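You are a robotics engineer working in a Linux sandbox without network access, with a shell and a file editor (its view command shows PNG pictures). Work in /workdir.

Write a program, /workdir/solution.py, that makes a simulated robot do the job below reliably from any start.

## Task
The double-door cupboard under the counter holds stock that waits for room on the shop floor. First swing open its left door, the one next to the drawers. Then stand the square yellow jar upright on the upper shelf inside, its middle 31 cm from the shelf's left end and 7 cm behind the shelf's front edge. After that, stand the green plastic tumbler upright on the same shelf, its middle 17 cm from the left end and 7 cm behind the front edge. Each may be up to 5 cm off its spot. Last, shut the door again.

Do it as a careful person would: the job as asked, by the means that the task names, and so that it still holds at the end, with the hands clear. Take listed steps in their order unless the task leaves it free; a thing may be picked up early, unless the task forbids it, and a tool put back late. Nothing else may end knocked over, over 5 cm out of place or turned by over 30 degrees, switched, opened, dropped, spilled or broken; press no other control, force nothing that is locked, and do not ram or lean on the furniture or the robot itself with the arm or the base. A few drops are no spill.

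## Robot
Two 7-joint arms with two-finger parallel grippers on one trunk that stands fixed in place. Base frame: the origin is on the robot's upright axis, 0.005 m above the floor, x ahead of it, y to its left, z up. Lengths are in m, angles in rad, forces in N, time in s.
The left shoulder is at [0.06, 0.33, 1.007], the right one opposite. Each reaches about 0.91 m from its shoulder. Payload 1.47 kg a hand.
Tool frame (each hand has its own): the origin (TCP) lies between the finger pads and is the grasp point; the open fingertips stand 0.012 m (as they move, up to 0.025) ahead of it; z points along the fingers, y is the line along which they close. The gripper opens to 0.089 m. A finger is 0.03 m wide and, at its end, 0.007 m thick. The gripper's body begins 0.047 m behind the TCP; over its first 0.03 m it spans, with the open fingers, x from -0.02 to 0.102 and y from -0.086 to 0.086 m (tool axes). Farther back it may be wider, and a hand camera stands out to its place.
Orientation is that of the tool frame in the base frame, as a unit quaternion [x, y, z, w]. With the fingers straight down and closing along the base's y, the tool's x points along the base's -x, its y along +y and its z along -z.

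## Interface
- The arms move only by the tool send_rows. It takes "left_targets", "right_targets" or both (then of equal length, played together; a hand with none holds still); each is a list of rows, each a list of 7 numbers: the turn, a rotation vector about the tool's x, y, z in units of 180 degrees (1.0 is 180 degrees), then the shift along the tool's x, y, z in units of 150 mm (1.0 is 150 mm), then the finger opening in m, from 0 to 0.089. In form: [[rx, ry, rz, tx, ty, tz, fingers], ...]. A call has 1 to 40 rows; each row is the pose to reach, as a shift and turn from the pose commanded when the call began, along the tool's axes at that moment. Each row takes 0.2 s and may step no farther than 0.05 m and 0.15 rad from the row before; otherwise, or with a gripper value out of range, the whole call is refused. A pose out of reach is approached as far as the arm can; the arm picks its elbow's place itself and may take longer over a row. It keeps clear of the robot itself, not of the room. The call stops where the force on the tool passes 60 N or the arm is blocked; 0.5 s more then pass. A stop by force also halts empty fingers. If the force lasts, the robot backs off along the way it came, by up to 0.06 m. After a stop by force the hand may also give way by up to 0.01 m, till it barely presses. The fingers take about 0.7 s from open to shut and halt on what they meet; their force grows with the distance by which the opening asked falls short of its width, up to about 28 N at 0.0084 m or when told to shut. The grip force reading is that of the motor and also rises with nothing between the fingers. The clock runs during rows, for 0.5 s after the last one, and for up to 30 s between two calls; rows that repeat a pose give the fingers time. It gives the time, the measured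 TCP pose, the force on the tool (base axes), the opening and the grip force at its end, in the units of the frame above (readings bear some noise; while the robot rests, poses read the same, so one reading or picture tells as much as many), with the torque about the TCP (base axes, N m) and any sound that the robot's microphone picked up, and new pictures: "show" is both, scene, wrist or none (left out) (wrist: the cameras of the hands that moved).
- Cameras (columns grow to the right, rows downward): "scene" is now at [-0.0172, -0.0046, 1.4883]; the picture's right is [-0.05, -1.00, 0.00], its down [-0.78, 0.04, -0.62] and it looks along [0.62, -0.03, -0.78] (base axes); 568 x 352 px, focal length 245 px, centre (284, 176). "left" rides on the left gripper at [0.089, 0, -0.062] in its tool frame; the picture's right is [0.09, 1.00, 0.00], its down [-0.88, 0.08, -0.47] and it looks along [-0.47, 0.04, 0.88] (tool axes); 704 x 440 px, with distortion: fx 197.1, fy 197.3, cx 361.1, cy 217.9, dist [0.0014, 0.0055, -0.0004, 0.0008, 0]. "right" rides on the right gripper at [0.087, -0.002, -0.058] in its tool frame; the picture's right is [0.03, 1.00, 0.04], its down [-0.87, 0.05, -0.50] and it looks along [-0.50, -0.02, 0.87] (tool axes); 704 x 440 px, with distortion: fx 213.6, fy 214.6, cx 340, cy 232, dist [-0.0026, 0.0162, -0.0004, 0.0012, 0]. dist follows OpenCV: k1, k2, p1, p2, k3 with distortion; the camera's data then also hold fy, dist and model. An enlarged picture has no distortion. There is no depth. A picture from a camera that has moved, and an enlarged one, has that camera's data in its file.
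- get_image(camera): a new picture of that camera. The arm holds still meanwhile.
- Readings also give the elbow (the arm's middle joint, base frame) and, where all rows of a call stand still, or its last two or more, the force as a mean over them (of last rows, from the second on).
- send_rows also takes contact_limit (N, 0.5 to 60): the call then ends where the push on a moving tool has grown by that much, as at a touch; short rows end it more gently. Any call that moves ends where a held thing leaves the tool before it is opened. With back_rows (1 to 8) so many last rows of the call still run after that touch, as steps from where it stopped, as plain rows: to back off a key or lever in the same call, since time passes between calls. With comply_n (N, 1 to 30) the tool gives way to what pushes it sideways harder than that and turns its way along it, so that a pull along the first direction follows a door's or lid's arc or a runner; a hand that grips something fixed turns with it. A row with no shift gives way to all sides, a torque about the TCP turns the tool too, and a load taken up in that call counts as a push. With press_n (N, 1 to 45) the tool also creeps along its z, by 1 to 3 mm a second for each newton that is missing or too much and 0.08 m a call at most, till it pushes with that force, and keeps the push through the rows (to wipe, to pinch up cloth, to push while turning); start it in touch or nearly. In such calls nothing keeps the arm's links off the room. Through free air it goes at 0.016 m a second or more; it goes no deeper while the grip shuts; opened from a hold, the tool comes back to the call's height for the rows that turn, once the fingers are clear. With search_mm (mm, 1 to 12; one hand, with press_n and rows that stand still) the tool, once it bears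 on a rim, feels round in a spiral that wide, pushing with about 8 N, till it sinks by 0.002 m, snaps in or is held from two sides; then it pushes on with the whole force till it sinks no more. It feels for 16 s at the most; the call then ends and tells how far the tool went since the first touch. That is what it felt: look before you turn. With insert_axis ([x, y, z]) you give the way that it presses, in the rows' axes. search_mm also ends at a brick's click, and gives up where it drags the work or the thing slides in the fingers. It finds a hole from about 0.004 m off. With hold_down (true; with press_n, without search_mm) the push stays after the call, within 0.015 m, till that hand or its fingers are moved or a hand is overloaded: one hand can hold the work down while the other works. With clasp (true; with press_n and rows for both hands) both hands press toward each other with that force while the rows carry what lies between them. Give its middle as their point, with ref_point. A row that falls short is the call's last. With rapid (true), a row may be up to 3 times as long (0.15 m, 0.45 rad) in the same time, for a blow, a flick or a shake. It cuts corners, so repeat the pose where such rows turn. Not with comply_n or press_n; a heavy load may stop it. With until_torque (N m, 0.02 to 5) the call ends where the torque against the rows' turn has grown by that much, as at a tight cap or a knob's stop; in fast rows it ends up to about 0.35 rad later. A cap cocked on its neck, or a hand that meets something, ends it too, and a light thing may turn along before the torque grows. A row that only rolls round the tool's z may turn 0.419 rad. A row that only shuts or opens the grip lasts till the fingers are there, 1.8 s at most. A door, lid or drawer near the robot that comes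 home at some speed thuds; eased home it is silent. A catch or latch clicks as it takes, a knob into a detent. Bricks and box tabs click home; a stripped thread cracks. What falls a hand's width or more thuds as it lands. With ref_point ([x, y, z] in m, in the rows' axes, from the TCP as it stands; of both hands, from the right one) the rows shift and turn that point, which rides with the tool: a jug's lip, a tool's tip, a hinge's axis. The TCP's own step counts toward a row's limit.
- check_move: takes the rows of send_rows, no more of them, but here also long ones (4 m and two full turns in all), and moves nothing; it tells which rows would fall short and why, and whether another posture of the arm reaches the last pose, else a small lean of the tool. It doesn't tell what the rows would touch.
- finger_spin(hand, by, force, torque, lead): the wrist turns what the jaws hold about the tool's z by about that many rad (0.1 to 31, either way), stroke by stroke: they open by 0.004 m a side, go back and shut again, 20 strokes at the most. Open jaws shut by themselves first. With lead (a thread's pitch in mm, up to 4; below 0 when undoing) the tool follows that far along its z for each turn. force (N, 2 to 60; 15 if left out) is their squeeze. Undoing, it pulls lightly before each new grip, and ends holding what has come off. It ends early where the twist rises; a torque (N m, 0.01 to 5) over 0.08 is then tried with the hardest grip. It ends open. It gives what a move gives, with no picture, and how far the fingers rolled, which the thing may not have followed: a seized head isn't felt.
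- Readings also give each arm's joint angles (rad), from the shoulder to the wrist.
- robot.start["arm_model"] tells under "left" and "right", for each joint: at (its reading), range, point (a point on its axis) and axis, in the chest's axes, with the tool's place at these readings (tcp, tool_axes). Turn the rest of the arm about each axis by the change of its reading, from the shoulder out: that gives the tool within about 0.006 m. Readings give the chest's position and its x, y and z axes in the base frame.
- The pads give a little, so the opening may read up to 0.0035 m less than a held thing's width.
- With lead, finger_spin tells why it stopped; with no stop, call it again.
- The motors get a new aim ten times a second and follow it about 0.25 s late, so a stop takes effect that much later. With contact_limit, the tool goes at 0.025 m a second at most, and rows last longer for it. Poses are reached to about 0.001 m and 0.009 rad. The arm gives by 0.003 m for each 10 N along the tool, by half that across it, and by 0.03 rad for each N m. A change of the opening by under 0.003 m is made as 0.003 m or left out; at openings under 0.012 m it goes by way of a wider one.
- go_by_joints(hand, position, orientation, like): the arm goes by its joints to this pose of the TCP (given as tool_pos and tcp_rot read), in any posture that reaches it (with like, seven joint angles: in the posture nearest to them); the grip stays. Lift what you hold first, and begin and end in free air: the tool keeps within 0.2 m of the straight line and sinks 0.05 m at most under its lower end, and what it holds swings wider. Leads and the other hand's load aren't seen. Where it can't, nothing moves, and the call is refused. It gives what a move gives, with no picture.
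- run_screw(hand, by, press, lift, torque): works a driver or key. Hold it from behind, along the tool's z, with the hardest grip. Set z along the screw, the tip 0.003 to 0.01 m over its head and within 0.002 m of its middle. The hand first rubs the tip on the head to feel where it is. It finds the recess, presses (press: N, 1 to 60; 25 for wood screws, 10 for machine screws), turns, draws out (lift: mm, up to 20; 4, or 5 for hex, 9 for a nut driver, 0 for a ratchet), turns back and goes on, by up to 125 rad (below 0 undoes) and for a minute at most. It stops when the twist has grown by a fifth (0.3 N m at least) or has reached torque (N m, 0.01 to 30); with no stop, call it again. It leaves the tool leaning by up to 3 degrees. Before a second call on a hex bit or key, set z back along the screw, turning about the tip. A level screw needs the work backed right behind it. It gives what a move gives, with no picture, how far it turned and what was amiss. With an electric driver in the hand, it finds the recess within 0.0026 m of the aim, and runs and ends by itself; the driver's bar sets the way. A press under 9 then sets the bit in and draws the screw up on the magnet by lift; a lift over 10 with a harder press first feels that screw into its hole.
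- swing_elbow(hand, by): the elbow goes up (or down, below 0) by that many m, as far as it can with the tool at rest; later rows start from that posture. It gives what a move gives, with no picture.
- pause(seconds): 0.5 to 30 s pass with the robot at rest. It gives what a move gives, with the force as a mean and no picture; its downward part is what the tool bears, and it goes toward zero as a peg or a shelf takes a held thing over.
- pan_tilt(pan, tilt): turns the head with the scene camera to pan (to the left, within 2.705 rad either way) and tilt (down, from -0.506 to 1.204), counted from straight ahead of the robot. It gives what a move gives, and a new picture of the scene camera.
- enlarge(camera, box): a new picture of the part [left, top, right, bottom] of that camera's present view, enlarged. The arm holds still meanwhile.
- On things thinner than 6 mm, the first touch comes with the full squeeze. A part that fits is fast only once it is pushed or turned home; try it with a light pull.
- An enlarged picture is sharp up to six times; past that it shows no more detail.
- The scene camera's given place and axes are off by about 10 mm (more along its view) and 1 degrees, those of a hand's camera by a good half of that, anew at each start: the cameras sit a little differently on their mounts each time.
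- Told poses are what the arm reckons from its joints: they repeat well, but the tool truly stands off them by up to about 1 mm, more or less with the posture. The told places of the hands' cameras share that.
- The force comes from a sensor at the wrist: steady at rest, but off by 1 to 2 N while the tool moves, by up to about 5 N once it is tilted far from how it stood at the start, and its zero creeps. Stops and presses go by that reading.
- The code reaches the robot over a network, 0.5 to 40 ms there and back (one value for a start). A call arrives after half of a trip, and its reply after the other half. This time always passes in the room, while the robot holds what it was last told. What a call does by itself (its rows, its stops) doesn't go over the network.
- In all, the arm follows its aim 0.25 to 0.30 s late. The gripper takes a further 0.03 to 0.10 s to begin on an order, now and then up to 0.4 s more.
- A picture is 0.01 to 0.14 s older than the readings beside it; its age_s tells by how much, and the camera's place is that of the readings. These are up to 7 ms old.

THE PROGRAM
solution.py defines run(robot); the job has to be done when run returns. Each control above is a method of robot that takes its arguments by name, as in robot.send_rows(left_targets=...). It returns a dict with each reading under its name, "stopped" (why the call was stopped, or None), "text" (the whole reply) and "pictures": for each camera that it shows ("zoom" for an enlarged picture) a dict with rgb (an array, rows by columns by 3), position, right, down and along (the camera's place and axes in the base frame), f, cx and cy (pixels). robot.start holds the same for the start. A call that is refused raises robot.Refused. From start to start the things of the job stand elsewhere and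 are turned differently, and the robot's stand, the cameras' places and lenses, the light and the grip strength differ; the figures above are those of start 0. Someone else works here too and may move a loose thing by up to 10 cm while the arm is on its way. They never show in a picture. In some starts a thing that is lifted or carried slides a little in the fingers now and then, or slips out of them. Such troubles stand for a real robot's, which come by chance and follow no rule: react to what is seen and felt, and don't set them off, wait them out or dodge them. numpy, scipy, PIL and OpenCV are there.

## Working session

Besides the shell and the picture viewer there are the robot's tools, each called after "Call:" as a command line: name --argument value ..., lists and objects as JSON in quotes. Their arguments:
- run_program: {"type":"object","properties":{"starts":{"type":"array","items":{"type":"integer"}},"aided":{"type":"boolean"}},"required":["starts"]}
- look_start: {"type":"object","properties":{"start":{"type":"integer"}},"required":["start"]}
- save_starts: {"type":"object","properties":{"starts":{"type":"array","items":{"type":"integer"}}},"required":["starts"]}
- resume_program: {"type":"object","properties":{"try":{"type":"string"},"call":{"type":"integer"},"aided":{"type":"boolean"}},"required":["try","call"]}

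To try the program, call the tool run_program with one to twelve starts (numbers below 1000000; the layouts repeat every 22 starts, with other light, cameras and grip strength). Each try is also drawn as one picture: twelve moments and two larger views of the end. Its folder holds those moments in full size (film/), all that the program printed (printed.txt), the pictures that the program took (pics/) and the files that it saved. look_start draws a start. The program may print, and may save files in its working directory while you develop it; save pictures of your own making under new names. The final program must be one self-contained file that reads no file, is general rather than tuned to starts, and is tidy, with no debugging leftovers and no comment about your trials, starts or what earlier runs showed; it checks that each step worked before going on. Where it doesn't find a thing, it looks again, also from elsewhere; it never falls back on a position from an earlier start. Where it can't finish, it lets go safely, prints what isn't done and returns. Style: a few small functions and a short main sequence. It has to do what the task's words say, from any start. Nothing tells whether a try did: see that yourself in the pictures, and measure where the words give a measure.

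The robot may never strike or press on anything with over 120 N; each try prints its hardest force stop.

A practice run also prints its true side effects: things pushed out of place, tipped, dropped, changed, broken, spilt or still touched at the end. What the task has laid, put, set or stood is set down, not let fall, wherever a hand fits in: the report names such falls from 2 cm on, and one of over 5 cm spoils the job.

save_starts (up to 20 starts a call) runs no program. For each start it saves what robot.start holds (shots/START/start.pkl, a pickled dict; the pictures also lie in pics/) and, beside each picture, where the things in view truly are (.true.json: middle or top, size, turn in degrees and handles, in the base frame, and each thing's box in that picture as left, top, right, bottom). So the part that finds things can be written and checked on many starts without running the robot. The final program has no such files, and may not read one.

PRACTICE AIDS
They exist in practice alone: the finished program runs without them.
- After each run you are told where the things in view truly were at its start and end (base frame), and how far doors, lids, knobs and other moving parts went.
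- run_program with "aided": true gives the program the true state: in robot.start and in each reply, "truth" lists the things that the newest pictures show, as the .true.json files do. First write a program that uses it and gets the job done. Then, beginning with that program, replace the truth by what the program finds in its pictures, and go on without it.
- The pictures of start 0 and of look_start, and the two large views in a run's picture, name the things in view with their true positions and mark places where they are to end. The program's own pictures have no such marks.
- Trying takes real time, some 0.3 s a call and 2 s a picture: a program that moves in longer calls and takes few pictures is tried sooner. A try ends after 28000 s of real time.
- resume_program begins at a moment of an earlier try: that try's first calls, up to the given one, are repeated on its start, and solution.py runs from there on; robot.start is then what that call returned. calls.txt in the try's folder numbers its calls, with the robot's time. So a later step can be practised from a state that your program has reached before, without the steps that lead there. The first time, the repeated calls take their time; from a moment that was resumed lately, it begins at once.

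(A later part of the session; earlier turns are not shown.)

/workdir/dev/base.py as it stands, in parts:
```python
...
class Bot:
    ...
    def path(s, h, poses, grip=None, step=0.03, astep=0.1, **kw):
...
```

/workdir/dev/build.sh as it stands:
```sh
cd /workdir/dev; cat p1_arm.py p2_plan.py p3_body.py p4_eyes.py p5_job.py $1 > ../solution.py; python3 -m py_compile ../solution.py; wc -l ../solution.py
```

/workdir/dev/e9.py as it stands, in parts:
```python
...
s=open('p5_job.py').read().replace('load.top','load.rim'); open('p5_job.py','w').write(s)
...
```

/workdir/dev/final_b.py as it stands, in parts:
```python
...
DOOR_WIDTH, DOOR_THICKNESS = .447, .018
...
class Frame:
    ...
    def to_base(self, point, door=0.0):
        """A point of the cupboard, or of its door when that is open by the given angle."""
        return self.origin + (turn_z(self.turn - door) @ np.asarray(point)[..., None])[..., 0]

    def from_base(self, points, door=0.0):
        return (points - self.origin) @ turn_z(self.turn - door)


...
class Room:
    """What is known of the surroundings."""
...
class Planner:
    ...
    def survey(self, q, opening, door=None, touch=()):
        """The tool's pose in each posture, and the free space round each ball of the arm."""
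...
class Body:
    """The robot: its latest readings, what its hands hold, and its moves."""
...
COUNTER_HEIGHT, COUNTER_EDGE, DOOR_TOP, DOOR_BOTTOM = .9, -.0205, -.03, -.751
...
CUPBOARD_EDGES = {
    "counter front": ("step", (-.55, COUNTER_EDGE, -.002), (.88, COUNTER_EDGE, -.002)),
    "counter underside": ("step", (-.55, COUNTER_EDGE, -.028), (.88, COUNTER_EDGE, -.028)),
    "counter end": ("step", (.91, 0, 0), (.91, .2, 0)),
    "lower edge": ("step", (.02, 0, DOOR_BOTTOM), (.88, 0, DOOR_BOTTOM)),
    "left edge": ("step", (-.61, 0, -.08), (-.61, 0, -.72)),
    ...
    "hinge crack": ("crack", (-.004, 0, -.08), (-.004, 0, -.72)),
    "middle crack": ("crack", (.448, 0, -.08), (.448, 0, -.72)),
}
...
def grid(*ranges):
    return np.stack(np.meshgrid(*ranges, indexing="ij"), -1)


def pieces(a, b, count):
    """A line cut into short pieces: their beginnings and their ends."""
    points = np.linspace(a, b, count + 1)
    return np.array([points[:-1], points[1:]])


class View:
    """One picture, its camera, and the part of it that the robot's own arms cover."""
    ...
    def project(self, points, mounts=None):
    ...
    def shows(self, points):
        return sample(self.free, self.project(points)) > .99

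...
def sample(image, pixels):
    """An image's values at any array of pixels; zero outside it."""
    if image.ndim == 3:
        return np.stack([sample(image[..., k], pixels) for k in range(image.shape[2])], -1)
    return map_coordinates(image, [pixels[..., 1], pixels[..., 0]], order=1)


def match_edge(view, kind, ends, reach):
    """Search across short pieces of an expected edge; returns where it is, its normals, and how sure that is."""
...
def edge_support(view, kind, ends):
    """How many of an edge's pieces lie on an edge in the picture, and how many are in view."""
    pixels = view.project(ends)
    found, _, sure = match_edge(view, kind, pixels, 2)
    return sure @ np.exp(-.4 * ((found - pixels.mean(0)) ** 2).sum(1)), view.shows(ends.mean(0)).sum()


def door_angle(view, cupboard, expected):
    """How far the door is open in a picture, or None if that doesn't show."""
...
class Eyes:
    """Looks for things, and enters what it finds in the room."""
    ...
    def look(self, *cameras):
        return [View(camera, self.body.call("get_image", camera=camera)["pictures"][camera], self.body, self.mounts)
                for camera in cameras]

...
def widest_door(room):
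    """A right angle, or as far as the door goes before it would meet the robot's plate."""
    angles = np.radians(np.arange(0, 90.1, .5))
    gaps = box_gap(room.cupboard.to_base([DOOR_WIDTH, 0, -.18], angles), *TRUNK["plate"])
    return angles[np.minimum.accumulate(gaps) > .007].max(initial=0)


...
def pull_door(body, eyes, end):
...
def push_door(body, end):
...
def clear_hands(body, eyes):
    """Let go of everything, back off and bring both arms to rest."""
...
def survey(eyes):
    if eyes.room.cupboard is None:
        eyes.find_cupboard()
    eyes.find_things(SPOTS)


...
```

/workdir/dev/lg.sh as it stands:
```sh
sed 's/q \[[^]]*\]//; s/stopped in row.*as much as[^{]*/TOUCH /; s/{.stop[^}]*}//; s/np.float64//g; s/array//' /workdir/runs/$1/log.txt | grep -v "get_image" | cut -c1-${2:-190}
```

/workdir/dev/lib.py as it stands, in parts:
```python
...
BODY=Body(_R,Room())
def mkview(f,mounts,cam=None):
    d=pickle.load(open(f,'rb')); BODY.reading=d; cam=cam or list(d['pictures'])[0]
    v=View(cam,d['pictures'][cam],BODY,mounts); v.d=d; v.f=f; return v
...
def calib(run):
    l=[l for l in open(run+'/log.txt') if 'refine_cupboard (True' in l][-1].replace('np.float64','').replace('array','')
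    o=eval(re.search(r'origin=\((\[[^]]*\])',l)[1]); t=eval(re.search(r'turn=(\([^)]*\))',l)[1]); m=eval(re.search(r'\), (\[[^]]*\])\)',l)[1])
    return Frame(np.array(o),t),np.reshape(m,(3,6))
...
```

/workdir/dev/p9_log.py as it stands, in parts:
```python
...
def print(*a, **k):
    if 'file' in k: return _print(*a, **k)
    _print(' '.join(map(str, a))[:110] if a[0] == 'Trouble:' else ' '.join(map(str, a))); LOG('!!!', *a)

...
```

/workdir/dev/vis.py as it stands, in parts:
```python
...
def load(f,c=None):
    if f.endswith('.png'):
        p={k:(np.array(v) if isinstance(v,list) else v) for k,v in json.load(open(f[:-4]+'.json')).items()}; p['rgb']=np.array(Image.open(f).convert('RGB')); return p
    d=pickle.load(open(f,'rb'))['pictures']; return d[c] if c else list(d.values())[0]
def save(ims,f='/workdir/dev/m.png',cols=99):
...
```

```bash
cd /workdir/dev && grep -e door_angle -e refine_cupboard ../runs/030_start22021/log.txt | cut -c1-330; ls ../runs/030_start22021/*.pkl | grep scene; ls t*.py | tr '\n' ' '; grep -l door_angle *.py; cat ../runs/029_start22021/pics/173_scene.json; cat ../runs/029_start22021/pics/016_left.json
```

```text
    refine_cupboard (True, Frame(origin=array([0.619, 0.417, 0.897]), turn=np.float64(-1.5679622126543964)), [-0.004, 0.0083, -0.0018, 0.0028, 0.0091, -0.0077, -0.004, -0.0037, -0.0166, 0.0006, 0.005, 0.0016, -0.005, -0.005, 0.0026, 0.0018, -0.0017, 0.0026]) 5.3s
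    door_angle 0.0 -> 0.0
    refine_cupboard (True, Frame(origin=array([0.619, 0.417, 0.897]), turn=np.float64(-1.5685021670407024)), [-0.004, 0.0083, -0.0017, 0.0027, 0.0094, -0.0073, -0.0041, -0.0037, -0.0166, 0.0003, 0.0057, 0.0018, -0.0051, -0.005, 0.0025, 0.0023, -0.001, 0.0029]) 6.9s
    door_angle 45.0 -> 45.0
    door_angle 75.0 -> 75.0
    door_angle 75.0 -> 75.0
    door_angle 0.0 -> 0.0
../runs/030_start22021/v004_scene.pkl
../runs/030_start22021/v007_scene.pkl
../runs/030_start22021/v010_scene.pkl
../runs/030_start22021/v029_scene.pkl
../runs/030_start22021/v042_scene.pkl
../runs/030_start22021/v045_scene.pkl
../runs/030_start22021/v102_scene.pkl
../runs/030_start22021/v147_scene.pkl
../runs/030_start22021/v164_scene.pkl
t0.py t1.py t10.py t11.py t12.py t13.py t14.py t15.py t16.py t17.py t18.py t19.py t2.py t20.py t21.py t22.py t23.py t24.py t25.py t26.py t27.py t28.py t29.py t3.py t30.py t31.py t32.py t4.py t5.py t6.py t7.py t8.py t9.py t_drift.py t_geo.py t_plan.py t_route.py final_a.py
final_b.py
p4_eyes.py
p9_log.py
summ.py
t14.py
{"position": [-0.0165, 0.028, 1.4954], "right": [0.311, -0.9504, 0.0], "down": [-0.6937, -0.227, -0.6835], "along": [0.6496, 0.2126, -0.7299], "f": 247.1, "cx": 284.0, "cy": 176.0, "age_s": 0.054}{"position": [0.5046, 0.0541, 0.8827], "right": [-0.4824, -0.8755, 0.0319], "down": [-0.7403, 0.3878, -0.5491], "along": [0.4683, -0.2885, -0.8352], "f": 169.8, "cx": 351.4, "cy": 224.5, "fy": 169.7, "dist": [0.0453, -0.0062, -0.002, 0.0005, 0], "model": "radial", "age_s": 0.036}
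```

```bash
cd /workdir/dev && sh lg.sh 030_start22021 170 | tail -42
```

```text
132 205.4 carry/travel/trace/glide l [0.5837, 0.1865, 0.6971]  F [-0.1, 0.8, -0.8] o 0.074 28.0    door 75.5 s [0.723, 0.086, 0.577] t0 p [0.593, 0.187, 0.669] t1
    bare_share tumbler 0.00
134 206.6 carry/travel/trace/glide l [0.6154, 0.2159, 0.6831]  F [-0.2, 0.5, -0.8] o 0.074 27.9    door 75.5 s [0.723, 0.086, 0.577] t0 p [0.625, 0.216, 0.656] t0
    bare_share tumbler 0.00
136 211.7 stow/carry/trace/glide l [0.7153, 0.2247, 0.6485]  F [-0.3, 0.7, -0.7] o 0.074 27.6    door 75.5 s [0.723, 0.086, 0.577] t0 p [0.725, 0.226, 0.621] t0
    bare_share tumbler 0.00
138 217.4 stow/set_down/shift/glide l [0.7162, 0.2247, 0.6029]  F [-0.2, 0.9, -0.2] o 0.074 27.3  TOUCH 
139 218.5 stow/set_down/shift/glide l [0.7153, 0.2252, 0.6028]  F [0.1, 0.7, 0.4] o 0.074 27.6  TOUCH 
140 219.6 stow/set_down/set_fingers l [0.7153, 0.2252, 0.6027]  F [0.1, 0.7, -0.4] o 0.0888 0.0    door 75.5 s [0.723, 0.086, 0.577] t0 p [0.725, 0.226, 0.575] t0
141 222.6 stow/trace/glide l [0.6355, 0.2173, 0.6427]  F [-0.3, 0.7, -0.3] o 0.0888 0.0    door 75.5 s [0.723, 0.086, 0.577] t0 p [0.725, 0.226, 0.575] t0
    fit_thing jar [0.724 0.085 0.517] q0.87
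    fit_thing jar [0.724 0.085 0.517] q0.87
    locate ('jar', (([0.724, 0.085, 0.517]), (0.0769), (0.1208), (-15.6))) 1.1s
    fit_thing tumbler [0.724 0.226 0.517] q1.00
    locate ('tumbler', (([0.724, 0.226, 0.517]), (0.078), (0.1175), (-1.1))) 0.2s
    route ('left', 4) 0.4s
143 225.6 stow/travel/go l [0.5442, 0.1665, 0.7037]  F [0.2, 0.2, -0.2] o 0.0888 0.2  dq 0.01   door 75.5 s [0.723, 0.086, 0.577] t0 p [0.725, 0.226, 0.575] t0
144 226.9 stow/travel/go l [0.5251, 0.1666, 0.8134]  F [0.5, 0.3, 0.2] o 0.0888 0.0  dq 0.01   door 75.5 s [0.723, 0.086, 0.577] t0 p [0.725, 0.226, 0.575] t0
145 229.1 stow/travel/go l [0.4764, 0.2861, 1.0969]  F [0.2, 0.4, -0.5] o 0.0888 0.1  dq 0.00   door 75.5 s [0.723, 0.086, 0.577] t0 p [0.725, 0.226, 0.575] t0
146 231.0 stow/travel/go l [0.4242, 0.3302, 1.1903]  F [0.5, 0.7, -0.3] o 0.0888 0.0  dq 0.00   door 75.5 s [0.723, 0.086, 0.577] t0 p [0.725, 0.226, 0.575] t0
    door_angle 75.0 -> 75.0
    follow ('right', ('door', 'handle'), 0.7, 2, None) 0.6s
    follow ('left', ('door', 'handle'), 0.7, 2, 0.21) 0.6s
148 234.0 shut_door/push_door/set_fingers l [0.4247, 0.3292, 1.1904]  F [0.3, 0.6, -0.5] o 0.0 22.7    door 75.5 s [0.723, 0.086, 0.577] t0 p [0.725, 0.226, 0.575] t0
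    route ('left', 2) 0.4s
149 236.1 shut_door/push_door/travel/go l [0.4798, 0.4138, 0.9653]  F [0.4, 0.6, -0.2] o 0.0 23.3  dq 0.01   door 75.5 s [0.723, 0.086, 0.577] t0 p [0.725, 0.226, 0.575] 
150 238.0 shut_door/push_door/travel/go l [0.3012, 0.3908, 0.7938]  F [1.1, 0.9, -0.1] o 0.0 22.8  dq 0.03   door 75.5 s [0.723, 0.086, 0.577] t0 p [0.725, 0.226, 0.575] 
151 240.8 shut_door/push_door/trace/glide l [0.3103, 0.3588, 0.7942]  F [1.5, 1.1, 0.0] o 0.0 22.7    door 73.9 s [0.723, 0.086, 0.577] t0 p [0.725, 0.226, 0.575] t0
152 243.8 shut_door/push_door/trace/glide l [0.327, 0.3051, 0.794]  F [1.3, 1.4, -0.2] o 0.0 22.7    door 63.3 s [0.723, 0.086, 0.577] t0 p [0.725, 0.226, 0.575] t0
153 246.7 shut_door/push_door/trace/glide l [0.3536, 0.257, 0.7927]  F [1.1, 1.5, -0.4] o 0.0 22.9    door 53.3 s [0.723, 0.086, 0.577] t0 p [0.725, 0.226, 0.575] t0
154 249.9 shut_door/push_door/trace/glide l [0.3875, 0.2119, 0.7928]  F [1.2, 1.6, -0.3] o 0.0 22.6    door 43.0 s [0.723, 0.086, 0.577] t0 p [0.725, 0.226, 0.575] t0
155 252.9 shut_door/push_door/trace/glide l [0.429, 0.1756, 0.7924]  F [1.3, 1.9, -0.5] o 0.0 22.4    door 32.9 s [0.723, 0.086, 0.577] t0 p [0.725, 0.226, 0.575] t0
156 255.8 shut_door/push_door/trace/glide l [0.4756, 0.1462, 0.7922]  F [0.9, 1.5, 0.0] o 0.0 22.2    door 22.8 s [0.723, 0.086, 0.577] t0 p [0.725, 0.226, 0.575] t0
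157 258.8 shut_door/push_door/trace/glide l [0.5267, 0.1258, 0.7913]  F [1.2, 1.7, -0.3] o 0.0 22.8    door 12.7 s [0.723, 0.086, 0.577] t0 p [0.725, 0.226, 0.575] t0
158 261.8 shut_door/push_door/trace/glide l [0.5815, 0.1146, 0.7918]  F [1.1, 1.6, -0.4] o 0.0 23.1   {'heard': 'click'} door -0.0 s [0.723, 0.086, 0.577] t0 p [0.725, 0.
159 264.6 shut_door/push_door/shift/glide l [0.5963, 0.1154, 0.792]  F [0.0, 1.9, -0.3] o 0.0 22.3  TOUCH 
160 265.8 shut_door/push_door/trace/glide l [0.5458, 0.1161, 0.7915]  F [1.2, 1.5, -0.3] o 0.0 22.5    door -0.0 s [0.723, 0.086, 0.577] t0 p [0.725, 0.226, 0.575] t0
    route ('left', 3) 0.4s
161 267.9 shut_door/push_door/travel/go l [0.5264, 0.1838, 0.9185]  F [0.3, 0.1, -0.2] o 0.0 22.7  dq 0.03   door -0.0 s [0.723, 0.086, 0.577] t0 p [0.725, 0.226, 0.575] 
162 270.0 shut_door/push_door/travel/go l [0.4402, 0.3195, 1.1686]  F [0.3, 0.4, -0.5] o 0.0 23.0  dq 0.00   door -0.0 s [0.723, 0.086, 0.577] t0 p [0.725, 0.226, 0.575] 
163 270.8 shut_door/push_door/travel/go l [0.4241, 0.33, 1.1909]  F [0.1, 0.5, -0.3] o 0.0 23.6  dq 0.01   door -0.0 s [0.723, 0.086, 0.577] t0 p [0.725, 0.226, 0.575] t0
    door_angle 0.0 -> 0.0
```

```bash
cd /workdir/dev && cat t14.py; cat > t33.py <<'E'
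from lib import *
C=Frame(np.array([0.619,0.417,0.897]),-1.5685)
M=np.array([-0.004, 0.0083, -0.0017, 0.0027, 0.0094, -0.0073, -0.0041, -0.0037, -0.0166, 0.0003, 0.0057, 0.0018, -0.0051, -0.005, 0.0025, 0.0023, -0.001, 0.0029]).reshape(3,6)
d=pickle.load(open('../runs/030_start22021/v147_scene.pkl','rb')); BODY.reading=d
def view(f):
    p=dict(d['pictures']['scene']); p['rgb']=cv2.imread(f)[...,::-1].copy(); return View('scene',p,BODY,M)
if __name__=='__main__':
  for f in sorted(glob.glob('../runs/029_start22021/pics/*scene.png'))[3:]:
    v=view(f)
    print(os.path.basename(f)[:3],[ (lambda a: a and round(np.degrees(a),1))(door_angle(v,C,np.radians(e))) for e in (75,0)], end='; ')
E
python3 t33.py | sed 's/np.float64//g'
```

```text
"""replay every locate of logged runs with the present code; print the misses"""
from lib import *
runs=[r for r in sorted(glob.glob('/workdir/runs/0*_start*')) if os.path.basename(r)[:3] in sys.argv[2].split(',')]
for r in runs[int(sys.argv[1])::2]:
    e=eyes_for(r); views=[]; fresh=True; n_ok=0; bad=[]; t0=time.time(); last=None; worst=0
    for l in open(r+'/log.txt'):
        m=re.match(r'(\d+) \S+ get_image',l)
        if m:
            if fresh or int(m[1])!=last+1: views=[]
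            fresh=False; last=int(m[1]); views.append(glob.glob(r+'/v%03d_*'%last)[0])
        if 'door_angle' in l or 'refine' in l:
            fresh=True
            m=re.search(r'-> ([\d.]+)',l)
            if m: e.room.door=np.radians(float(m[1]))
        m=re.match(r" +locate \('(\w+)'",l)
        if m:
            fresh=True; n=m[1]; V=[mkview(f,e.mounts) for f in views]; t=e.locate(V,n)
            T=[a for a in V[-1].d['truth'] if a['name']==TN[n]]
            if not T: 
                if t: bad.append((last,n[0],'untrue?',e.room.cupboard.from_base(t.foot).round(2).tolist()))
                continue
            err=t and np.linalg.norm(t.on_axis(t.height/2)-T[0]['centre'])
            if t is None or err>.008: bad.append((last,n[0],err and int(err*1000),T[0]['tilt']))
            else: n_ok+=1
        if len(bad)+n_ok>45: break
    print(os.path.basename(r),n_ok,bad,'%.0fs'%(time.time()-t0),flush=True)
011 [0.0, 0.0]; 035 [(45.0), (45.0)]; 052 [(75.0), (11.0)]; 055 [(11.0), (11.0)]; 121 [(11.0), (11.0)]; 173 [(75.0), (11.0)]; 185 [(11.0), (11.0)]; 197 [(75.0), (12.0)]; 209 [(12.0), (12.0)]; 221 [(76.0), (11.0)]; 233 [(76.0), (11.0)]; 245 [(76.0), (11.0)]; 256 [(76.0), (11.0)]; 268 [(76.0), (11.0)]; 279 [(11.0), (11.0)]; 291 [(76.0), (11.5)]; 302 [(11.0), (11.0)]; 312 [(76.0), (11.0)]; 322 [(76.0), (11.0)]; 333 [(76.0), (12.0)]; 345 [(76.0), (11.0)]; 355 [(76.0), (11.0)]; 366 [(76.0), (11.0)]; 377 [(76.0), (11.0)]; 387 [(76.0), (11.0)]; 398 [(76.0), (11.0)]; 408 [(76.0), (11.0)]; 419 [(76.0), (11.0)]; 430 [(76.0), (11.0)]; 441 [(76.0), (11.0)]; 453 [(76.0), (13.0)]; 463 [(11.0), (11.0)]; 473 [(11.0), (11.0)]; 484 [(11.0), (11.0)]; 495 [(11.0), (11.0)]; 507 [(11.0), (11.0)]; 518 [(12.5), (12.5)]; 529 [(11.0), (11.0)]; 540 [(11.0), (11.0)]; 551 [(11.0), (11.0)];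 563 [(11.0), (11.0)]; 574 [(11.0), (11.0)]; 585 [(11.0), (11.0)]; 595 [(11.0), (11.0)]; 606 [(11.0), (11.0)]; 618 [(11.0), (11.0)]; 629 [(11.0), (11.0)]; 640 [(11.0), (11.0)]; 650 [(11.0), (11.0)]; 661 [(13.5), (13.5)]; 673 [(11.0), (11.0)]; 684 [(11.0), (11.0)]; 695 [(11.0), (11.0)]; 706 [(12.0), (12.0)]; 716 [(11.0), (11.0)]; 
```

```bash
cd /workdir/dev && cat > p8_door.py <<'E'


# ---- development only: pictures of the door at many angles
def run(robot):
    body = Body(robot, Room()); eyes = Eyes(body)
    clear_hands(body, eyes); survey(eyes)
    for a in np.radians([12, 16, 22, 30, 40, 50, 60, 70, 80, 90]):
        a = min(a, widest_door(body.room))
        if a < body.room.door + .05: break
        try:
            clear_hands(body, eyes)
            if body.room.door < .45: pull_door(body, eyes, a)
            else: push_door(body, a)
        except Trouble as x:
            clear_hands(body, eyes)
        eyes.look("scene")
        body.room.door = max(0., np.radians([t['now'] for t in body.reading['truth'] if t['name'] == 'left double base unit door'][0]))
E
sh build.sh "p8_door.py p9_log.py"; sed -n 20,60p lib.py
```

```text
1376 ../solution.py
        if w is v:
            for p in (draw(vals).mean(0)+.5)*sc-.5: cv2.circle(im,tuple(np.int32(p.round()).tolist()),1,(255,0,0),-1)
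    return im
TN={'jar':'square jar','tumbler':'plastic tumbler'}
def tr(v,name):
    t=[t for t in v.d['truth'] if t['name']==TN[name]]
    return t and Thing(np.r_[t[0]['centre'][:2],t[0]['foot_top_z'][0]],t[0]['size'][0],t[0]['size'][2],np.radians(t[0]['yaw']))
def crop(v,name,th,gain=1,z=1.3):
    vals=np.r_[th.foot,th.width,th.height,th.turn]; E=outline_edges(v,name,vals,th.tilt); p=E[2](vals).mean(0); c=p.mean(0); R=np.abs(p-c).max()*z+1
    M=np.array([[100/R,0,100-c[0]*100/R],[0,100/R,100-c[1]*100/R]]); im=cv2.warpAffine(np.uint8(np.clip(v.rgb*gain,0,255)),M,(200,200))
    for a in p@M[:,:2]+M[:,2]: cv2.circle(im,tuple(np.int32(a.round()).tolist()),1,(255,0,0),-1)
    return im

import re
def calib(run):
    l=[l for l in open(run+'/log.txt') if 'refine_cupboard (True' in l][-1].replace('np.float64','').replace('array','')
    o=eval(re.search(r'origin=\((\[[^]]*\])',l)[1]); t=eval(re.search(r'turn=(\([^)]*\))',l)[1]); m=eval(re.search(r'\), (\[[^]]*\])\)',l)[1])
    return Frame(np.array(o),t),np.reshape(m,(3,6))
def eyes_for(run):
    e=Eyes(BODY); e.room.cupboard,e.mounts[:]=calib(run); e.room.things={}; return e
```

Call:
run_program --starts '[308,310,312,315,317,320,322,324,326,327,328,329]' --aided true

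```text
start 308: the program ran to its end; ended at 205 s after 111 calls; force stops 0; side effects: none; picture: runs/031_start308/film.png
truly, at the start (base frame, m): left double base unit door middle [0.615, -0.09, 0.506], turned to 0.0 degrees (shut 0.0, open 108.0); square jar middle [0.698, -0.315, 0.954], turned -97.0 degrees; plastic tumbler middle [0.695, 0.005, 0.948], turned -4.0 degrees
truly, at the end (base frame, m): left double base unit door middle [0.407, 0.067, 0.506], turned to 71.0 degrees (shut 0.0, open 108.0); square jar middle [0.698, -0.315, 0.954], turned -97.0 degrees; top double base unit shelf top [0.888, -0.332, 0.515], turned -94.0 degrees; plastic tumbler middle [0.695, 0.005, 0.948], turned -4.0 degrees
truly, parts that move: left double base unit door turns from 0 (shut) to 108 (open) degrees: 0 at the start, 0 to 71 on the way, 71 at the end; right double base unit door turns from 0 (shut) to 108 (open) degrees: 0 at the start, 0 to 0 on the way, 0 at the end

start 310: the program ran to its end; ended at 236 s after 122 calls; force stops 0; side effects: none; picture: runs/031_start310/film.png
truly, at the start (base frame, m): left double base unit door middle [0.634, -0.102, 0.516], turned to 0.0 degrees (shut 0.0, open 108.0); square jar middle [0.758, -0.498, 0.968], turned -121.0 degrees; plastic tumbler middle [0.683, -0.139, 0.965], turned 47.0 degrees
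truly, at the end (base frame, m): left double base unit door middle [0.619, 0.217, 0.516], turned to 91.0 degrees (shut 0.0, open 108.0); square jar middle [0.758, -0.498, 0.968], turned -121.0 degrees; plastic tumbler middle [0.683, -0.139, 0.965], turned 47.0 degrees; shop scale tare button middle [0.428, -0.701, 0.97], slid to -0.0 (shut 0.0, open 0.002)
truly, parts that move: left double base unit door turns from 0 (shut) to 108 (open) degrees: 0 at the start, 0 to 91 on the way, 91 at the end; shop scale tare button slides from 0 (shut) to 2 (open) mm: -0 at the start, -0 to -0 on the way, -0 at the end; right double base unit door turns from 0 (shut) to 108 (open) degrees: 0 at the start, 0 to 0 on the way, 0 at the end

start 312: the program ran to its end; ended at 277 s after 142 calls; force stops 0; side effects: none; picture: runs/031_start312/film.png
truly, at the start (base frame, m): left double base unit door middle [0.617, -0.414, 0.517], turned to 0.0 degrees (shut 0.0, open 108.0); square jar middle [0.457, -0.806, 0.969], turned -152.0 degrees; plastic tumbler middle [0.644, -0.548, 0.963], turned -31.0 degrees
truly, at the end (base frame, m): left double base unit door middle [0.622, -0.092, 0.517], turned to 91.8 degrees (shut 0.0, open 108.0); square jar middle [0.457, -0.806, 0.969], turned -152.0 degrees; top double base unit shelf top [0.648, -0.778, 0.527], turned -137.0 degrees; plastic tumbler middle [0.644, -0.548, 0.963], turned -31.0 degrees
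truly, parts that move: left double base unit door turns from 0 (shut) to 108 (open) degrees: 0 at the start, 0 to 91.8 on the way, 91.8 at the end; right double base unit door turns from 0 (shut) to 108 (open) degrees: 0 at the start, 0 to 0 on the way, 0 at the end

start 315: the program ran to its end; ended at 243 s after 135 calls; force stops 0; side effects: none; picture: runs/031_start315/film.png
truly, at the start (base frame, m): left double base unit door middle [0.663, 0.183, 0.51], turned to 0.0 degrees (shut 0.0, open 108.0); square jar middle [0.843, -0.2, 0.956], turned -96.0 degrees; plastic tumbler middle [0.673, 0.318, 0.958], turned 32.0 degrees
truly, at the end (base frame, m): left double base unit door middle [0.435, 0.41, 0.51], turned to 91.8 degrees (shut 0.0, open 108.0); square jar middle [0.843, -0.2, 0.956], turned -96.0 degrees; top double base unit shelf top [0.946, -0.048, 0.519], turned -91.0 degrees; plastic tumbler middle [0.673, 0.318, 0.958], turned 32.0 degrees
truly, parts that move: left double base unit door turns from 0 (shut) to 108 (open) degrees: 0 at the start, 0 to 91.8 on the way, 91.8 at the end; right double base unit door turns from 0 (shut) to 108 (open) degrees: 0 at the start, 0 to 0 on the way, 0 at the end

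start 317: the program ran to its end; ended at 234 s after 129 calls; force stops 0; side effects: none; picture: runs/031_start317/film.png
truly, at the start (base frame, m): left double base unit door middle [0.68, -0.045, 0.515], turned to 0.0 degrees (shut 0.0, open 108.0); square jar middle [0.88, -0.255, 0.965], turned -103.0 degrees; plastic tumbler middle [0.844, 0.137, 0.96], turned -9.0 degrees
truly, at the end (base frame, m): left double base unit door middle [0.44, 0.167, 0.515], turned to 90.9 degrees (shut 0.0, open 108.0); square jar middle [0.88, -0.255, 0.965], turned -103.0 degrees; top double base unit shelf top [0.974, -0.262, 0.524], turned -88.0 degrees; plastic tumbler middle [0.844, 0.137, 0.96], turned -9.0 degrees
truly, parts that move: left double base unit door turns from 0 (shut) to 108 (open) degrees: 0 at the start, 0 to 90.9 on the way, 90.9 at the end; right double base unit door turns from 0 (shut) to 108 (open) degrees: 0 at the start, 0 to 0 on the way, 0 at the end

start 320: the program ran to its end; ended at 239 s after 139 calls; force stops 0; side effects: none; picture: runs/031_start320/film.png
truly, at the start (base frame, m): left double base unit door middle [0.54, -0.459, 0.519], turned to 0.0 degrees (shut 0.0, open 108.0); square jar middle [0.507, -0.808, 0.965], turned 130.0 degrees; plastic tumbler middle [0.663, -0.679, 0.96], turned 22.0 degrees
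truly, at the end (base frame, m): left double base unit door middle [0.498, -0.141, 0.519], turned to 91.1 degrees (shut 0.0, open 108.0); square jar middle [0.507, -0.808, 0.965], turned 130.0 degrees; top double base unit shelf top [0.621, -0.815, 0.528], turned -129.0 degrees; plastic tumbler middle [0.663, -0.679, 0.96], turned 22.0 degrees
truly, parts that move: left double base unit door turns from 0 (shut) to 108 (open) degrees: 0 at the start, 0 to 91.1 on the way, 91.1 at the end; right double base unit door turns from 0 (shut) to 108 (open) degrees: 0 at the start, 0 to 0 on the way, 0 at the end

start 322: the program ran to its end; ended at 234 s after 131 calls; force stops 0; side effects: none; picture: runs/031_start322/film.png
truly, at the start (base frame, m): left double base unit door middle [0.644, 0.011, 0.508], turned to 0.0 degrees (shut 0.0, open 108.0); square jar middle [0.734, -0.334, 0.956], turned -137.0 degrees; plastic tumbler middle [0.775, 0.156, 0.954], turned 13.0 degrees
truly, at the end (base frame, m): left double base unit door middle [0.42, 0.239, 0.508], turned to 90.9 degrees (shut 0.0, open 108.0); square jar middle [0.734, -0.334, 0.956], turned -137.0 degrees; top double base unit shelf top [0.924, -0.224, 0.518], turned -92.0 degrees; plastic tumbler middle [0.775, 0.156, 0.954], turned 13.0 degrees
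truly, parts that move: left double base unit door turns from 0 (shut) to 108 (open) degrees: 0 at the start, 0 to 90.9 on the way, 90.9 at the end; right double base unit door turns from 0 (shut) to 108 (open) degrees: 0 at the start, 0 to 0 on the way, 0 at the end

start 324: the program ran to its end; ended at 238 s after 128 calls; force stops 0; side effects: none; picture: runs/031_start324/film.png
truly, at the start (base frame, m): left double base unit door middle [0.659, -0.027, 0.502], turned to 0.0 degrees (shut 0.0, open 108.0); square jar middle [0.692, -0.341, 0.948], turned -51.0 degrees; plastic tumbler middle [0.681, -0.112, 0.95], turned 20.0 degrees
truly, at the end (base frame, m): left double base unit door middle [0.445, 0.21, 0.502], turned to 90.6 degrees (shut 0.0, open 108.0); square jar middle [0.692, -0.341, 0.948], turned -51.0 degrees; top double base unit shelf top [0.928, -0.275, 0.512], turned -95.0 degrees; plastic tumbler middle [0.681, -0.112, 0.95], turned 20.0 degrees
truly, parts that move: left double base unit door turns from 0 (shut) to 108 (open) degrees: 0 at the start, 0 to 90.6 on the way, 90.6 at the end; right double base unit door turns from 0 (shut) to 108 (open) degrees: 0 at the start, 0 to 0 on the way, 0 at the end

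start 326: the program ran to its end; ended at 184 s after 107 calls; force stops 0; side effects: none; picture: runs/031_start326/film.png
truly, at the start (base frame, m): left double base unit door middle [0.58, 0.161, 0.513], turned to 0.0 degrees (shut 0.0, open 108.0); square jar middle [0.714, -0.235, 0.963], turned 165.0 degrees; plastic tumbler middle [0.785, 0.022, 0.961], turned 86.0 degrees
truly, at the end (base frame, m): left double base unit door middle [0.389, 0.277, 0.513], turned to 59.7 degrees (shut 0.0, open 108.0); square jar middle [0.714, -0.235, 0.963], turned 165.0 degrees; top double base unit shelf top [0.852, -0.083, 0.522], turned -94.0 degrees; plastic tumbler middle [0.785, 0.022, 0.961], turned 86.0 degrees
truly, parts that move: left double base unit door turns from 0 (shut) to 108 (open) degrees: 0 at the start, 0 to 59.7 on the way, 59.7 at the end; right double base unit door turns from 0 (shut) to 108 (open) degrees: 0 at the start, 0 to 0 on the way, 0 at the end; shop scale tare button slides from 0 (shut) to 2 (open) mm: -0 at the start, -0 to -0 on the way, -0 at the end

start 327: the program ran to its end; ended at 234 s after 128 calls; force stops 0; side effects: none; picture: runs/031_start327/film.png
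truly, at the start (base frame, m): left double base unit door middle [0.694, -0.066, 0.51], turned to 0.0 degrees (shut 0.0, open 108.0); square jar middle [0.785, -0.395, 0.955], turned -41.0 degrees; plastic tumbler middle [0.828, 0.065, 0.956], turned 87.0 degrees
truly, at the end (base frame, m): left double base unit door middle [0.447, 0.139, 0.51], turned to 91.2 degrees (shut 0.0, open 108.0); square jar middle [0.785, -0.395, 0.955], turned -41.0 degrees; top double base unit shelf top [0.995, -0.273, 0.52], turned -87.0 degrees; plastic tumbler middle [0.828, 0.065, 0.956], turned 87.0 degrees
truly, parts that move: left double base unit door turns from 0 (shut) to 108 (open) degrees: 0 at the start, 0 to 91.2 on the way, 91.2 at the end; right double base unit door turns from 0 (shut) to 108 (open) degrees: 0 at the start, 0 to 0 on the way, 0 at the end

start 328: the program ran to its end; ended at 211 s after 115 calls; force stops 0; side effects: none; picture: runs/031_start328/film.png
truly, at the start (base frame, m): left double base unit door middle [0.618, 0.377, 0.511], turned to 0.0 degrees (shut 0.0, open 108.0); square jar middle [0.813, 0.112, 0.958], turned -124.0 degrees; plastic tumbler middle [0.915, 0.259, 0.957], turned -99.0 degrees
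truly, at the end (base frame, m): left double base unit door middle [0.392, 0.501, 0.511], turned to 69.9 degrees (shut 0.0, open 108.0); square jar middle [0.813, 0.112, 0.958], turned -124.0 degrees; plastic tumbler middle [0.915, 0.259, 0.957], turned -99.0 degrees
truly, parts that move: left double base unit door turns from 0 (shut) to 108 (open) degrees: 0 at the start, 0 to 69.9 on the way, 69.9 at the end; right double base unit door turns from 0 (shut) to 108 (open) degrees: 0 at the start, 0 to 0 on the way, 0 at the end

start 329: the program ran to its end; ended at 229 s after 127 calls; force stops 0; side effects: none; picture: runs/031_start329/film.png
truly, at the start (base frame, m): left double base unit door middle [0.628, 0.192, 0.507], turned to 0.0 degrees (shut 0.0, open 108.0); square jar middle [0.86, -0.032, 0.957], turned 93.0 degrees; plastic tumbler middle [0.766, 0.389, 0.955], turned -26.0 degrees
truly, at the end (base frame, m): left double base unit door middle [0.404, 0.353, 0.507], turned to 76.0 degrees (shut 0.0, open 108.0); square jar middle [0.86, -0.032, 0.957], turned 93.0 degrees; top double base unit shelf top [0.917, -0.032, 0.517], turned -90.0 degrees; plastic tumbler middle [0.766, 0.389, 0.955], turned -26.0 degrees
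truly, parts that move: left double base unit door turns from 0 (shut) to 108 (open) degrees: 0 at the start, 0 to 76 on the way, 76 at the end; right double base unit door turns from 0 (shut) to 108 (open) degrees: 0 at the start, 0 to 0 on the way, 0 at the end
```

```bash
cd /workdir/dev && cat > t34.py <<'E'
"""door features for all logged scene pictures"""
from lib import *
A=np.radians(np.arange(11,115,.5))
def outline(view,C,angle):
    near = DOOR_THICKNESS * (C.from_base(view.position, angle)[1] > 0); far = DOOR_THICKNESS - near
    ends = np.hstack([pieces((.06, near, DOOR_TOP), (DOOR_WIDTH, near, DOOR_TOP), 8), pieces((.06, far, DOOR_TOP), (DOOR_WIDTH, far, DOOR_TOP), 8),
        pieces((DOOR_WIDTH, far, DOOR_TOP), (DOOR_WIDTH, far, DOOR_BOTTOM), 20), pieces((DOOR_WIDTH, near, DOOR_BOTTOM), (.06, near, DOOR_BOTTOM), 16)])
    return C.to_base(ends,angle)
def sup(view,ends):
    pixels=view.project(ends); found,_,sure=match_edge(view,'step',pixels,2)
    return sure*np.exp(-.4*((found-pixels.mean(0))**2).sum(1))
def feats(v,C): return np.float32([sup(v,outline(v,C,a)) for a in A])
def shown(v,C): return np.array([v.shows(outline(v,C,a).mean(0)) for a in A])
if __name__=='__main__':
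  out=[]
  runs=[r for r in sorted(glob.glob('/workdir/runs/0*_start*')) if os.path.exists(r+'/log.txt') and 'refine_cupboard (True' in open(r+'/log.txt').read() and glob.glob(r+'/v*scene.pkl')]
  for r in runs[::-1][int(sys.argv[1])::2]:
    try: C,M=calib(r)
    except Exception: continue
    ref=None; seen=[]
    for f in sorted(glob.glob(r+'/v*scene.pkl')):
        d=pickle.load(open(f,'rb')); t=[t['now'] for t in d.get('truth',[]) if t['name']=='left double base unit door']
        if not t or sum(abs(t[0]-s)<1 for s in seen)>=1+(abs(t[0])<1): continue
        v=mkview(f,M); seen.append(t[0])
        crack=edge_support(v,'crack',C.to_base(pieces(*CUPBOARD_EDGES['middle crack'][1:],20)))
        if ref is None:
            if abs(t[0])>1: break
            ref=feats(v,C); reff=f
        out.append(dict(f=f,reff=reff,true=t[0],crack=crack,now=feats(v,C) if t[0]>1 else None,ref=ref,shown=shown(v,C) if t[0]>1 else None))
    pickle.dump(out,open('door%s.pkl'%sys.argv[1],'wb'))
  print(len(runs),len(out))
E
(timeout 560 python3 t34.py 0 > a.txt 2>&1 &); timeout 560 python3 t34.py 1; sleep 5; cat a.txt
```

```text
123 242
123 261
```

```bash
cd /workdir/dev && cat > t35.py <<'E'
from t34 import *
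D=sum((pickle.load(open('door%d.pkl'%k,'rb')) for k in (0,1)),[])
if not os.path.exists('door2.pkl'):
    import t33
    P='../runs/029_start22021/pics/%s_scene.png'; ref=feats(t33.view(P%'005'),t33.C)
    pickle.dump([dict(f=P%n,reff=P%'005',true=t,crack=(0,20),now=feats(t33.view(P%n),t33.C),ref=ref,shown=shown(t33.view(P%n),t33.C)) for n,t in (('055',75.5),('185',75.5),('209',75.5),('716',91.5))],open('door2.pkl','wb'))
D+=pickle.load(open('door2.pkl','rb'))
O=[d for d in D if d['true']>1]
def ev(name,f,n=6):
    R=[]
    for d in O:
        s=f(d); off=np.abs(np.degrees(A)-d['true']); t=s[off<2.5].max(initial=-9); k=np.argmax(np.where(off>5,s,-99)); R.append((t-s[k],t,s[k],d['true'],np.degrees(A[k]),d['f'].split('/')[-2][:14]))
    R.sort(); m=np.array([r[:3] for r in R])
    print(name,'margin pct',np.percentile(m[:,0],[0,1,5,50]).round(1),'true',np.percentile(m[:,1],[0,1,5,50]).round(1),'false',np.percentile(m[:,2],[50,95,100]).round(1))
    for r in R[:n]: print('    %.1f (%.1f vs %.1f) true %.0f false %.0f %s'%r)
if __name__=='__main__':
    print(len(O),'open; angles',np.histogram([d['true'] for d in O],[1,10,14,20,26,35,50,70,85,110])[0])
    c=np.array([d['crack'][0]/max(d['crack'][1],10) for d in D]); t=np.array([d['true'] for d in D])
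    print('crack shut',np.percentile(c[t<=1],[0,1,5,50]),'open',np.percentile(c[t>1],[50,95,99,100]))
    ev('old',lambda d:d['now'].sum(1))
    ev('new only',lambda d:np.maximum(d['now']-d['ref'],0).sum(1))
    ev('diff',lambda d:(d['now']-d['ref']).sum(1))
    ev('half',lambda d:(d['now']-.6*d['ref']).sum(1))
E
python3 t35.py
```

```text
261 open; angles [ 0 11 17 12 12 24 47 42 96]
crack shut [0.012 0.726 0.904 0.986] open [0.06  0.261 0.748 0.919]
old margin pct [-7.1 -6.3 -1.8 16.3] true [20.7 21.4 23.  33.8] false [17.1 28.4 31.7]
    -7.1 (21.4 vs 28.6) true 76 false 11 pics
    -6.5 (23.0 vs 29.5) true 71 false 11 031_start329
    -6.4 (21.3 vs 27.8) true 76 false 12 pics
    -6.2 (20.7 vs 27.0) true 76 false 11 pics
    -4.9 (21.8 vs 26.7) true 76 false 11 030_start22021
    -4.5 (22.2 vs 26.7) true 92 false 11 pics
new only margin pct [ 3.7  6.2  7.3 18.6] true [14.8 15.1 18.2 29.5] false [ 9.7 21.1 25. ]
    3.7 (24.8 vs 21.1) true 12 false 19 031_start322
    4.6 (16.4 vs 11.8) true 12 false 18 031_start315
    6.1 (17.3 vs 11.2) true 76 false 11 pics
    6.2 (15.2 vs 9.0) true 73 false 63 021_start88
    6.7 (16.6 vs 9.9) true 76 false 11 pics
    6.8 (15.4 vs 8.6) true 74 false 64 019_start66
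diff margin pct [ 4.1  7.1  8.8 19.7] true [14.4 14.8 17.6 29.1] false [ 8.4 19.1 24.2]
    4.1 (23.1 vs 19.0) true 12 false 19 031_start322
    6.5 (14.4 vs 7.9) true 73 false 63 021_start88
    6.7 (14.7 vs 8.0) true 12 false 18 031_start315
    7.4 (14.7 vs 7.4) true 60 false 40 014_start18
    7.6 (15.7 vs 8.1) true 60 false 49 012_start18
    7.6 (15.4 vs 7.9) true 74 false 66 018_start66
half margin pct [ 2.6  3.3  7.7 19.8] true [17.5 17.7 19.8 30.9] false [10.9 22.3 26.8]
    2.6 (18.9 vs 16.3) true 76 false 11 pics
    2.7 (19.0 vs 16.3) true 76 false 12 pics
    3.0 (20.3 vs 17.2) true 71 false 11 031_start329
    3.5 (18.2 vs 14.7) true 76 false 11 pics
    4.7 (19.3 vs 14.6) true 76 false 12 030_start22021
    5.0 (17.5 vs 12.6) true 60 false 11 014_start18
```

```bash
cd /workdir/dev && cat > t36.py <<'E'
from t35 import *
ims=[]
for d in D:
    c=d['crack'][0]/max(d['crack'][1],10)
    if (d['true']<=1 and c<.85) or (d['true']>1 and c>.3):
        s=d['now'] is not None and (d['now']-d['ref']).sum(1).max()
        print(d['f'][14:],d['true'],'%.2f'%c,d['crack'][1],'%.1f'%s)
        if (d['true']<=1 and c<.7) or (d['true']>1 and c>.6):
            C,M=calib(os.path.dirname(d['f'])); v=mkview(d['f'],M); p=v.project(C.to_base([.35,0,-.35])).round().astype(int)
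            im=cv2.getRectSubPix(np.uint8(np.clip(v.d['pictures']['scene']['rgb']*1.3,0,255)),(180,180),tuple(map(float,p)))
            im=cv2.resize(im,None,fx=2,fy=2); cv2.putText(im,'%s %.0f'%(d['f'][14:28],d['true']),(3,18),0,.6,(255,0,0),2); ims.append(im)
ims+=[ims[0]*0]*(-len(ims)%4)
cv2.imwrite('m.png',np.vstack([np.hstack(ims[i:i+4]) for i in range(0,len(ims),4)])[...,::-1])
E
python3 t36.py
```

```text
031_start329/v025_scene.pkl 12.3 0.87 20 23.2
031_start329/v040_scene.pkl 16.0 0.80 20 26.2
031_start315/v025_scene.pkl 12.1 0.92 20 14.7
031_start315/v039_scene.pkl 16.1 0.71 20 20.2
022_start98/v003_scene.pkl 0.0 0.73 20 0.0
022_start98/v006_scene.pkl 0.0 0.72 20 0.0
021_start88/v004_scene.pkl 0.0 0.84 20 0.0
021_start88/v007_scene.pkl 0.0 0.84 20 0.0
020_start76/v003_scene.pkl 0.0 0.77 20 0.0
020_start76/v006_scene.pkl 0.0 0.74 20 0.0
031_start328/v024_scene.pkl 12.2 0.41 20 30.6
031_start328/v039_scene.pkl 16.0 0.32 20 29.9
031_start326/v025_scene.pkl 12.2 0.69 20 28.5
031_start326/v040_scene.pkl 16.1 0.62 20 33.3
031_start312/v049_scene.pkl 16.2 0.48 20 37.3
021_start87/v005_scene.pkl 0.0 0.76 20 0.0
021_start87/v008_scene.pkl 0.0 0.81 20 0.0
021_start85/v004_scene.pkl 0.0 0.06 20 0.0
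021_start85/v007_scene.pkl 0.0 0.01 20 0.0
```

View /workdir/dev/m.png

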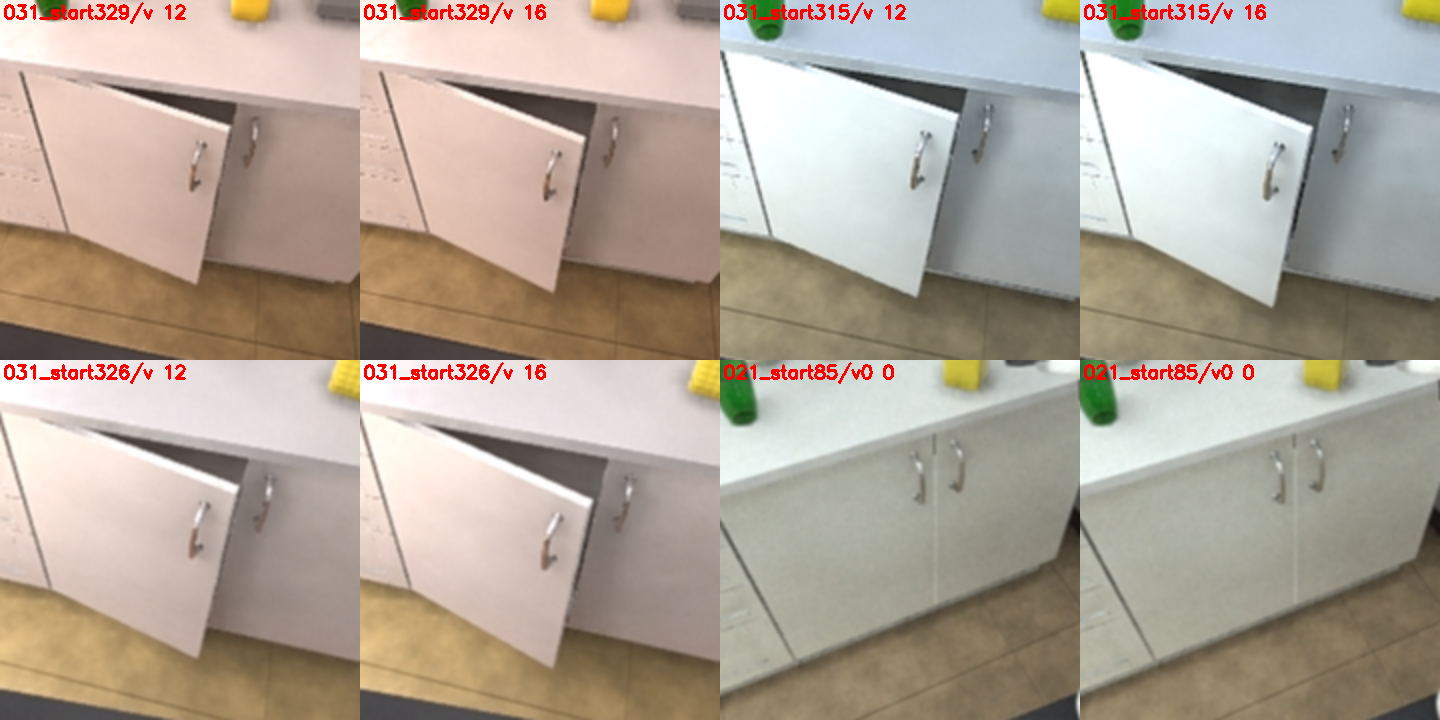

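```bash
cd /workdir/dev && grep -e door_angle -e '!!!' -e refine ../runs/021_start85/log.txt | cut -c1-150 | head -20; cat > t37.py <<'E'
from t35 import *
R=[]
for d in D:
    if '/pics/' in d['f'] or d['f']==d['reff']: continue
    r=os.path.dirname(d['f']); C,M=calib(r); fs=[d['f']]
    if d['true']<=1:
        last=sorted(glob.glob(r+'/v*scene.pkl'))[-1]; t=[t['now'] for t in pickle.load(open(last,'rb')).get('truth',[]) if t['name']=='left double base unit door']
        if t and abs(t[0])<1: fs.append(last)
    ref=mkview(d['reff'],M)
    for f in fs:
        v=mkview(f,M)
        P=C.to_base(grid(np.linspace(.03,.43,14),[0],np.linspace(-.08,-.72,20)).reshape(-1,3)); P=P[v.shows(P)&ref.shows(P)]
        ch=(sample(v.shade,v.project(P))-sample(ref.shade,ref.project(P))).mean(1)
        s=(feats(v,C) if d['now'] is None else d['now']) if (f!=d['f'] or d['now'] is not None) else d['ref']
        R.append((d['true'],len(P),np.median(ch),ch.std(),np.sqrt((ch**2).mean()),(s-d['ref']).sum(1).max()))
R=np.array(R); np.save('R.npy',R)
for n,m in (('shut',R[:,0]<=1),('ajar',(R[:,0]>1)&(R[:,0]<20)),('open',R[:,0]>=20)):
    print(n,m.sum()); print(np.percentile(R[m,1:],[0,2,50,98,100],axis=0).T)
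E
time python3 t37.py
```

```text
    refine_cupboard (True, Frame(origin=array([0.672, 0.157, 0.9  ]), turn=np.float64(-1.5099361153567619)), [-0.0026, 0.0029, 0.0032, 0.012, -0.0118,
    door_angle 0.0 -> None
    door_angle 0.0 -> 0.0
    refine_cupboard (True, Frame(origin=array([0.672, 0.156, 0.9  ]), turn=np.float64(-1.5112683766322224)), [-0.0025, 0.0031, 0.0025, 0.0119, -0.0109
    door_angle 90.0 -> 89.5
!!! Trouble: the jar is no longer where it was
    door_angle 90.0 -> 89.5
    door_angle 0.0 -> None
    door_angle 0.0 -> 0.0
shut 219
[[277.    279.    280.    280.    280.   ]
 [ -0.011  -0.001   0.      0.002   0.003]
 [  0.003   0.003   0.008   0.015   0.02 ]
 [  0.003   0.003   0.008   0.015   0.02 ]
 [  0.      0.      0.      2.565   3.179]]
ajar 28
[[275.    277.16  280.    280.    280.   ]
 [  0.035   0.035   0.055   0.074   0.077]
 [  0.076   0.089   0.167   0.447   0.465]
 [  0.09    0.1     0.172   0.476   0.49 ]
 [ 14.735  17.703  29.825  38.928  40.086]]
open 229
[[277.    279.    280.    280.    280.   ]
 [ -0.832  -0.743  -0.493   0.113   0.132]
 [  0.159   0.21    0.269   0.52    0.565]
 [  0.167   0.221   0.589   0.808   0.883]
 [ 14.409  15.333  29.006  43.738  46.098]]
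real	0m29.336s
user	0m28.608s
sys	0m0.600s
```

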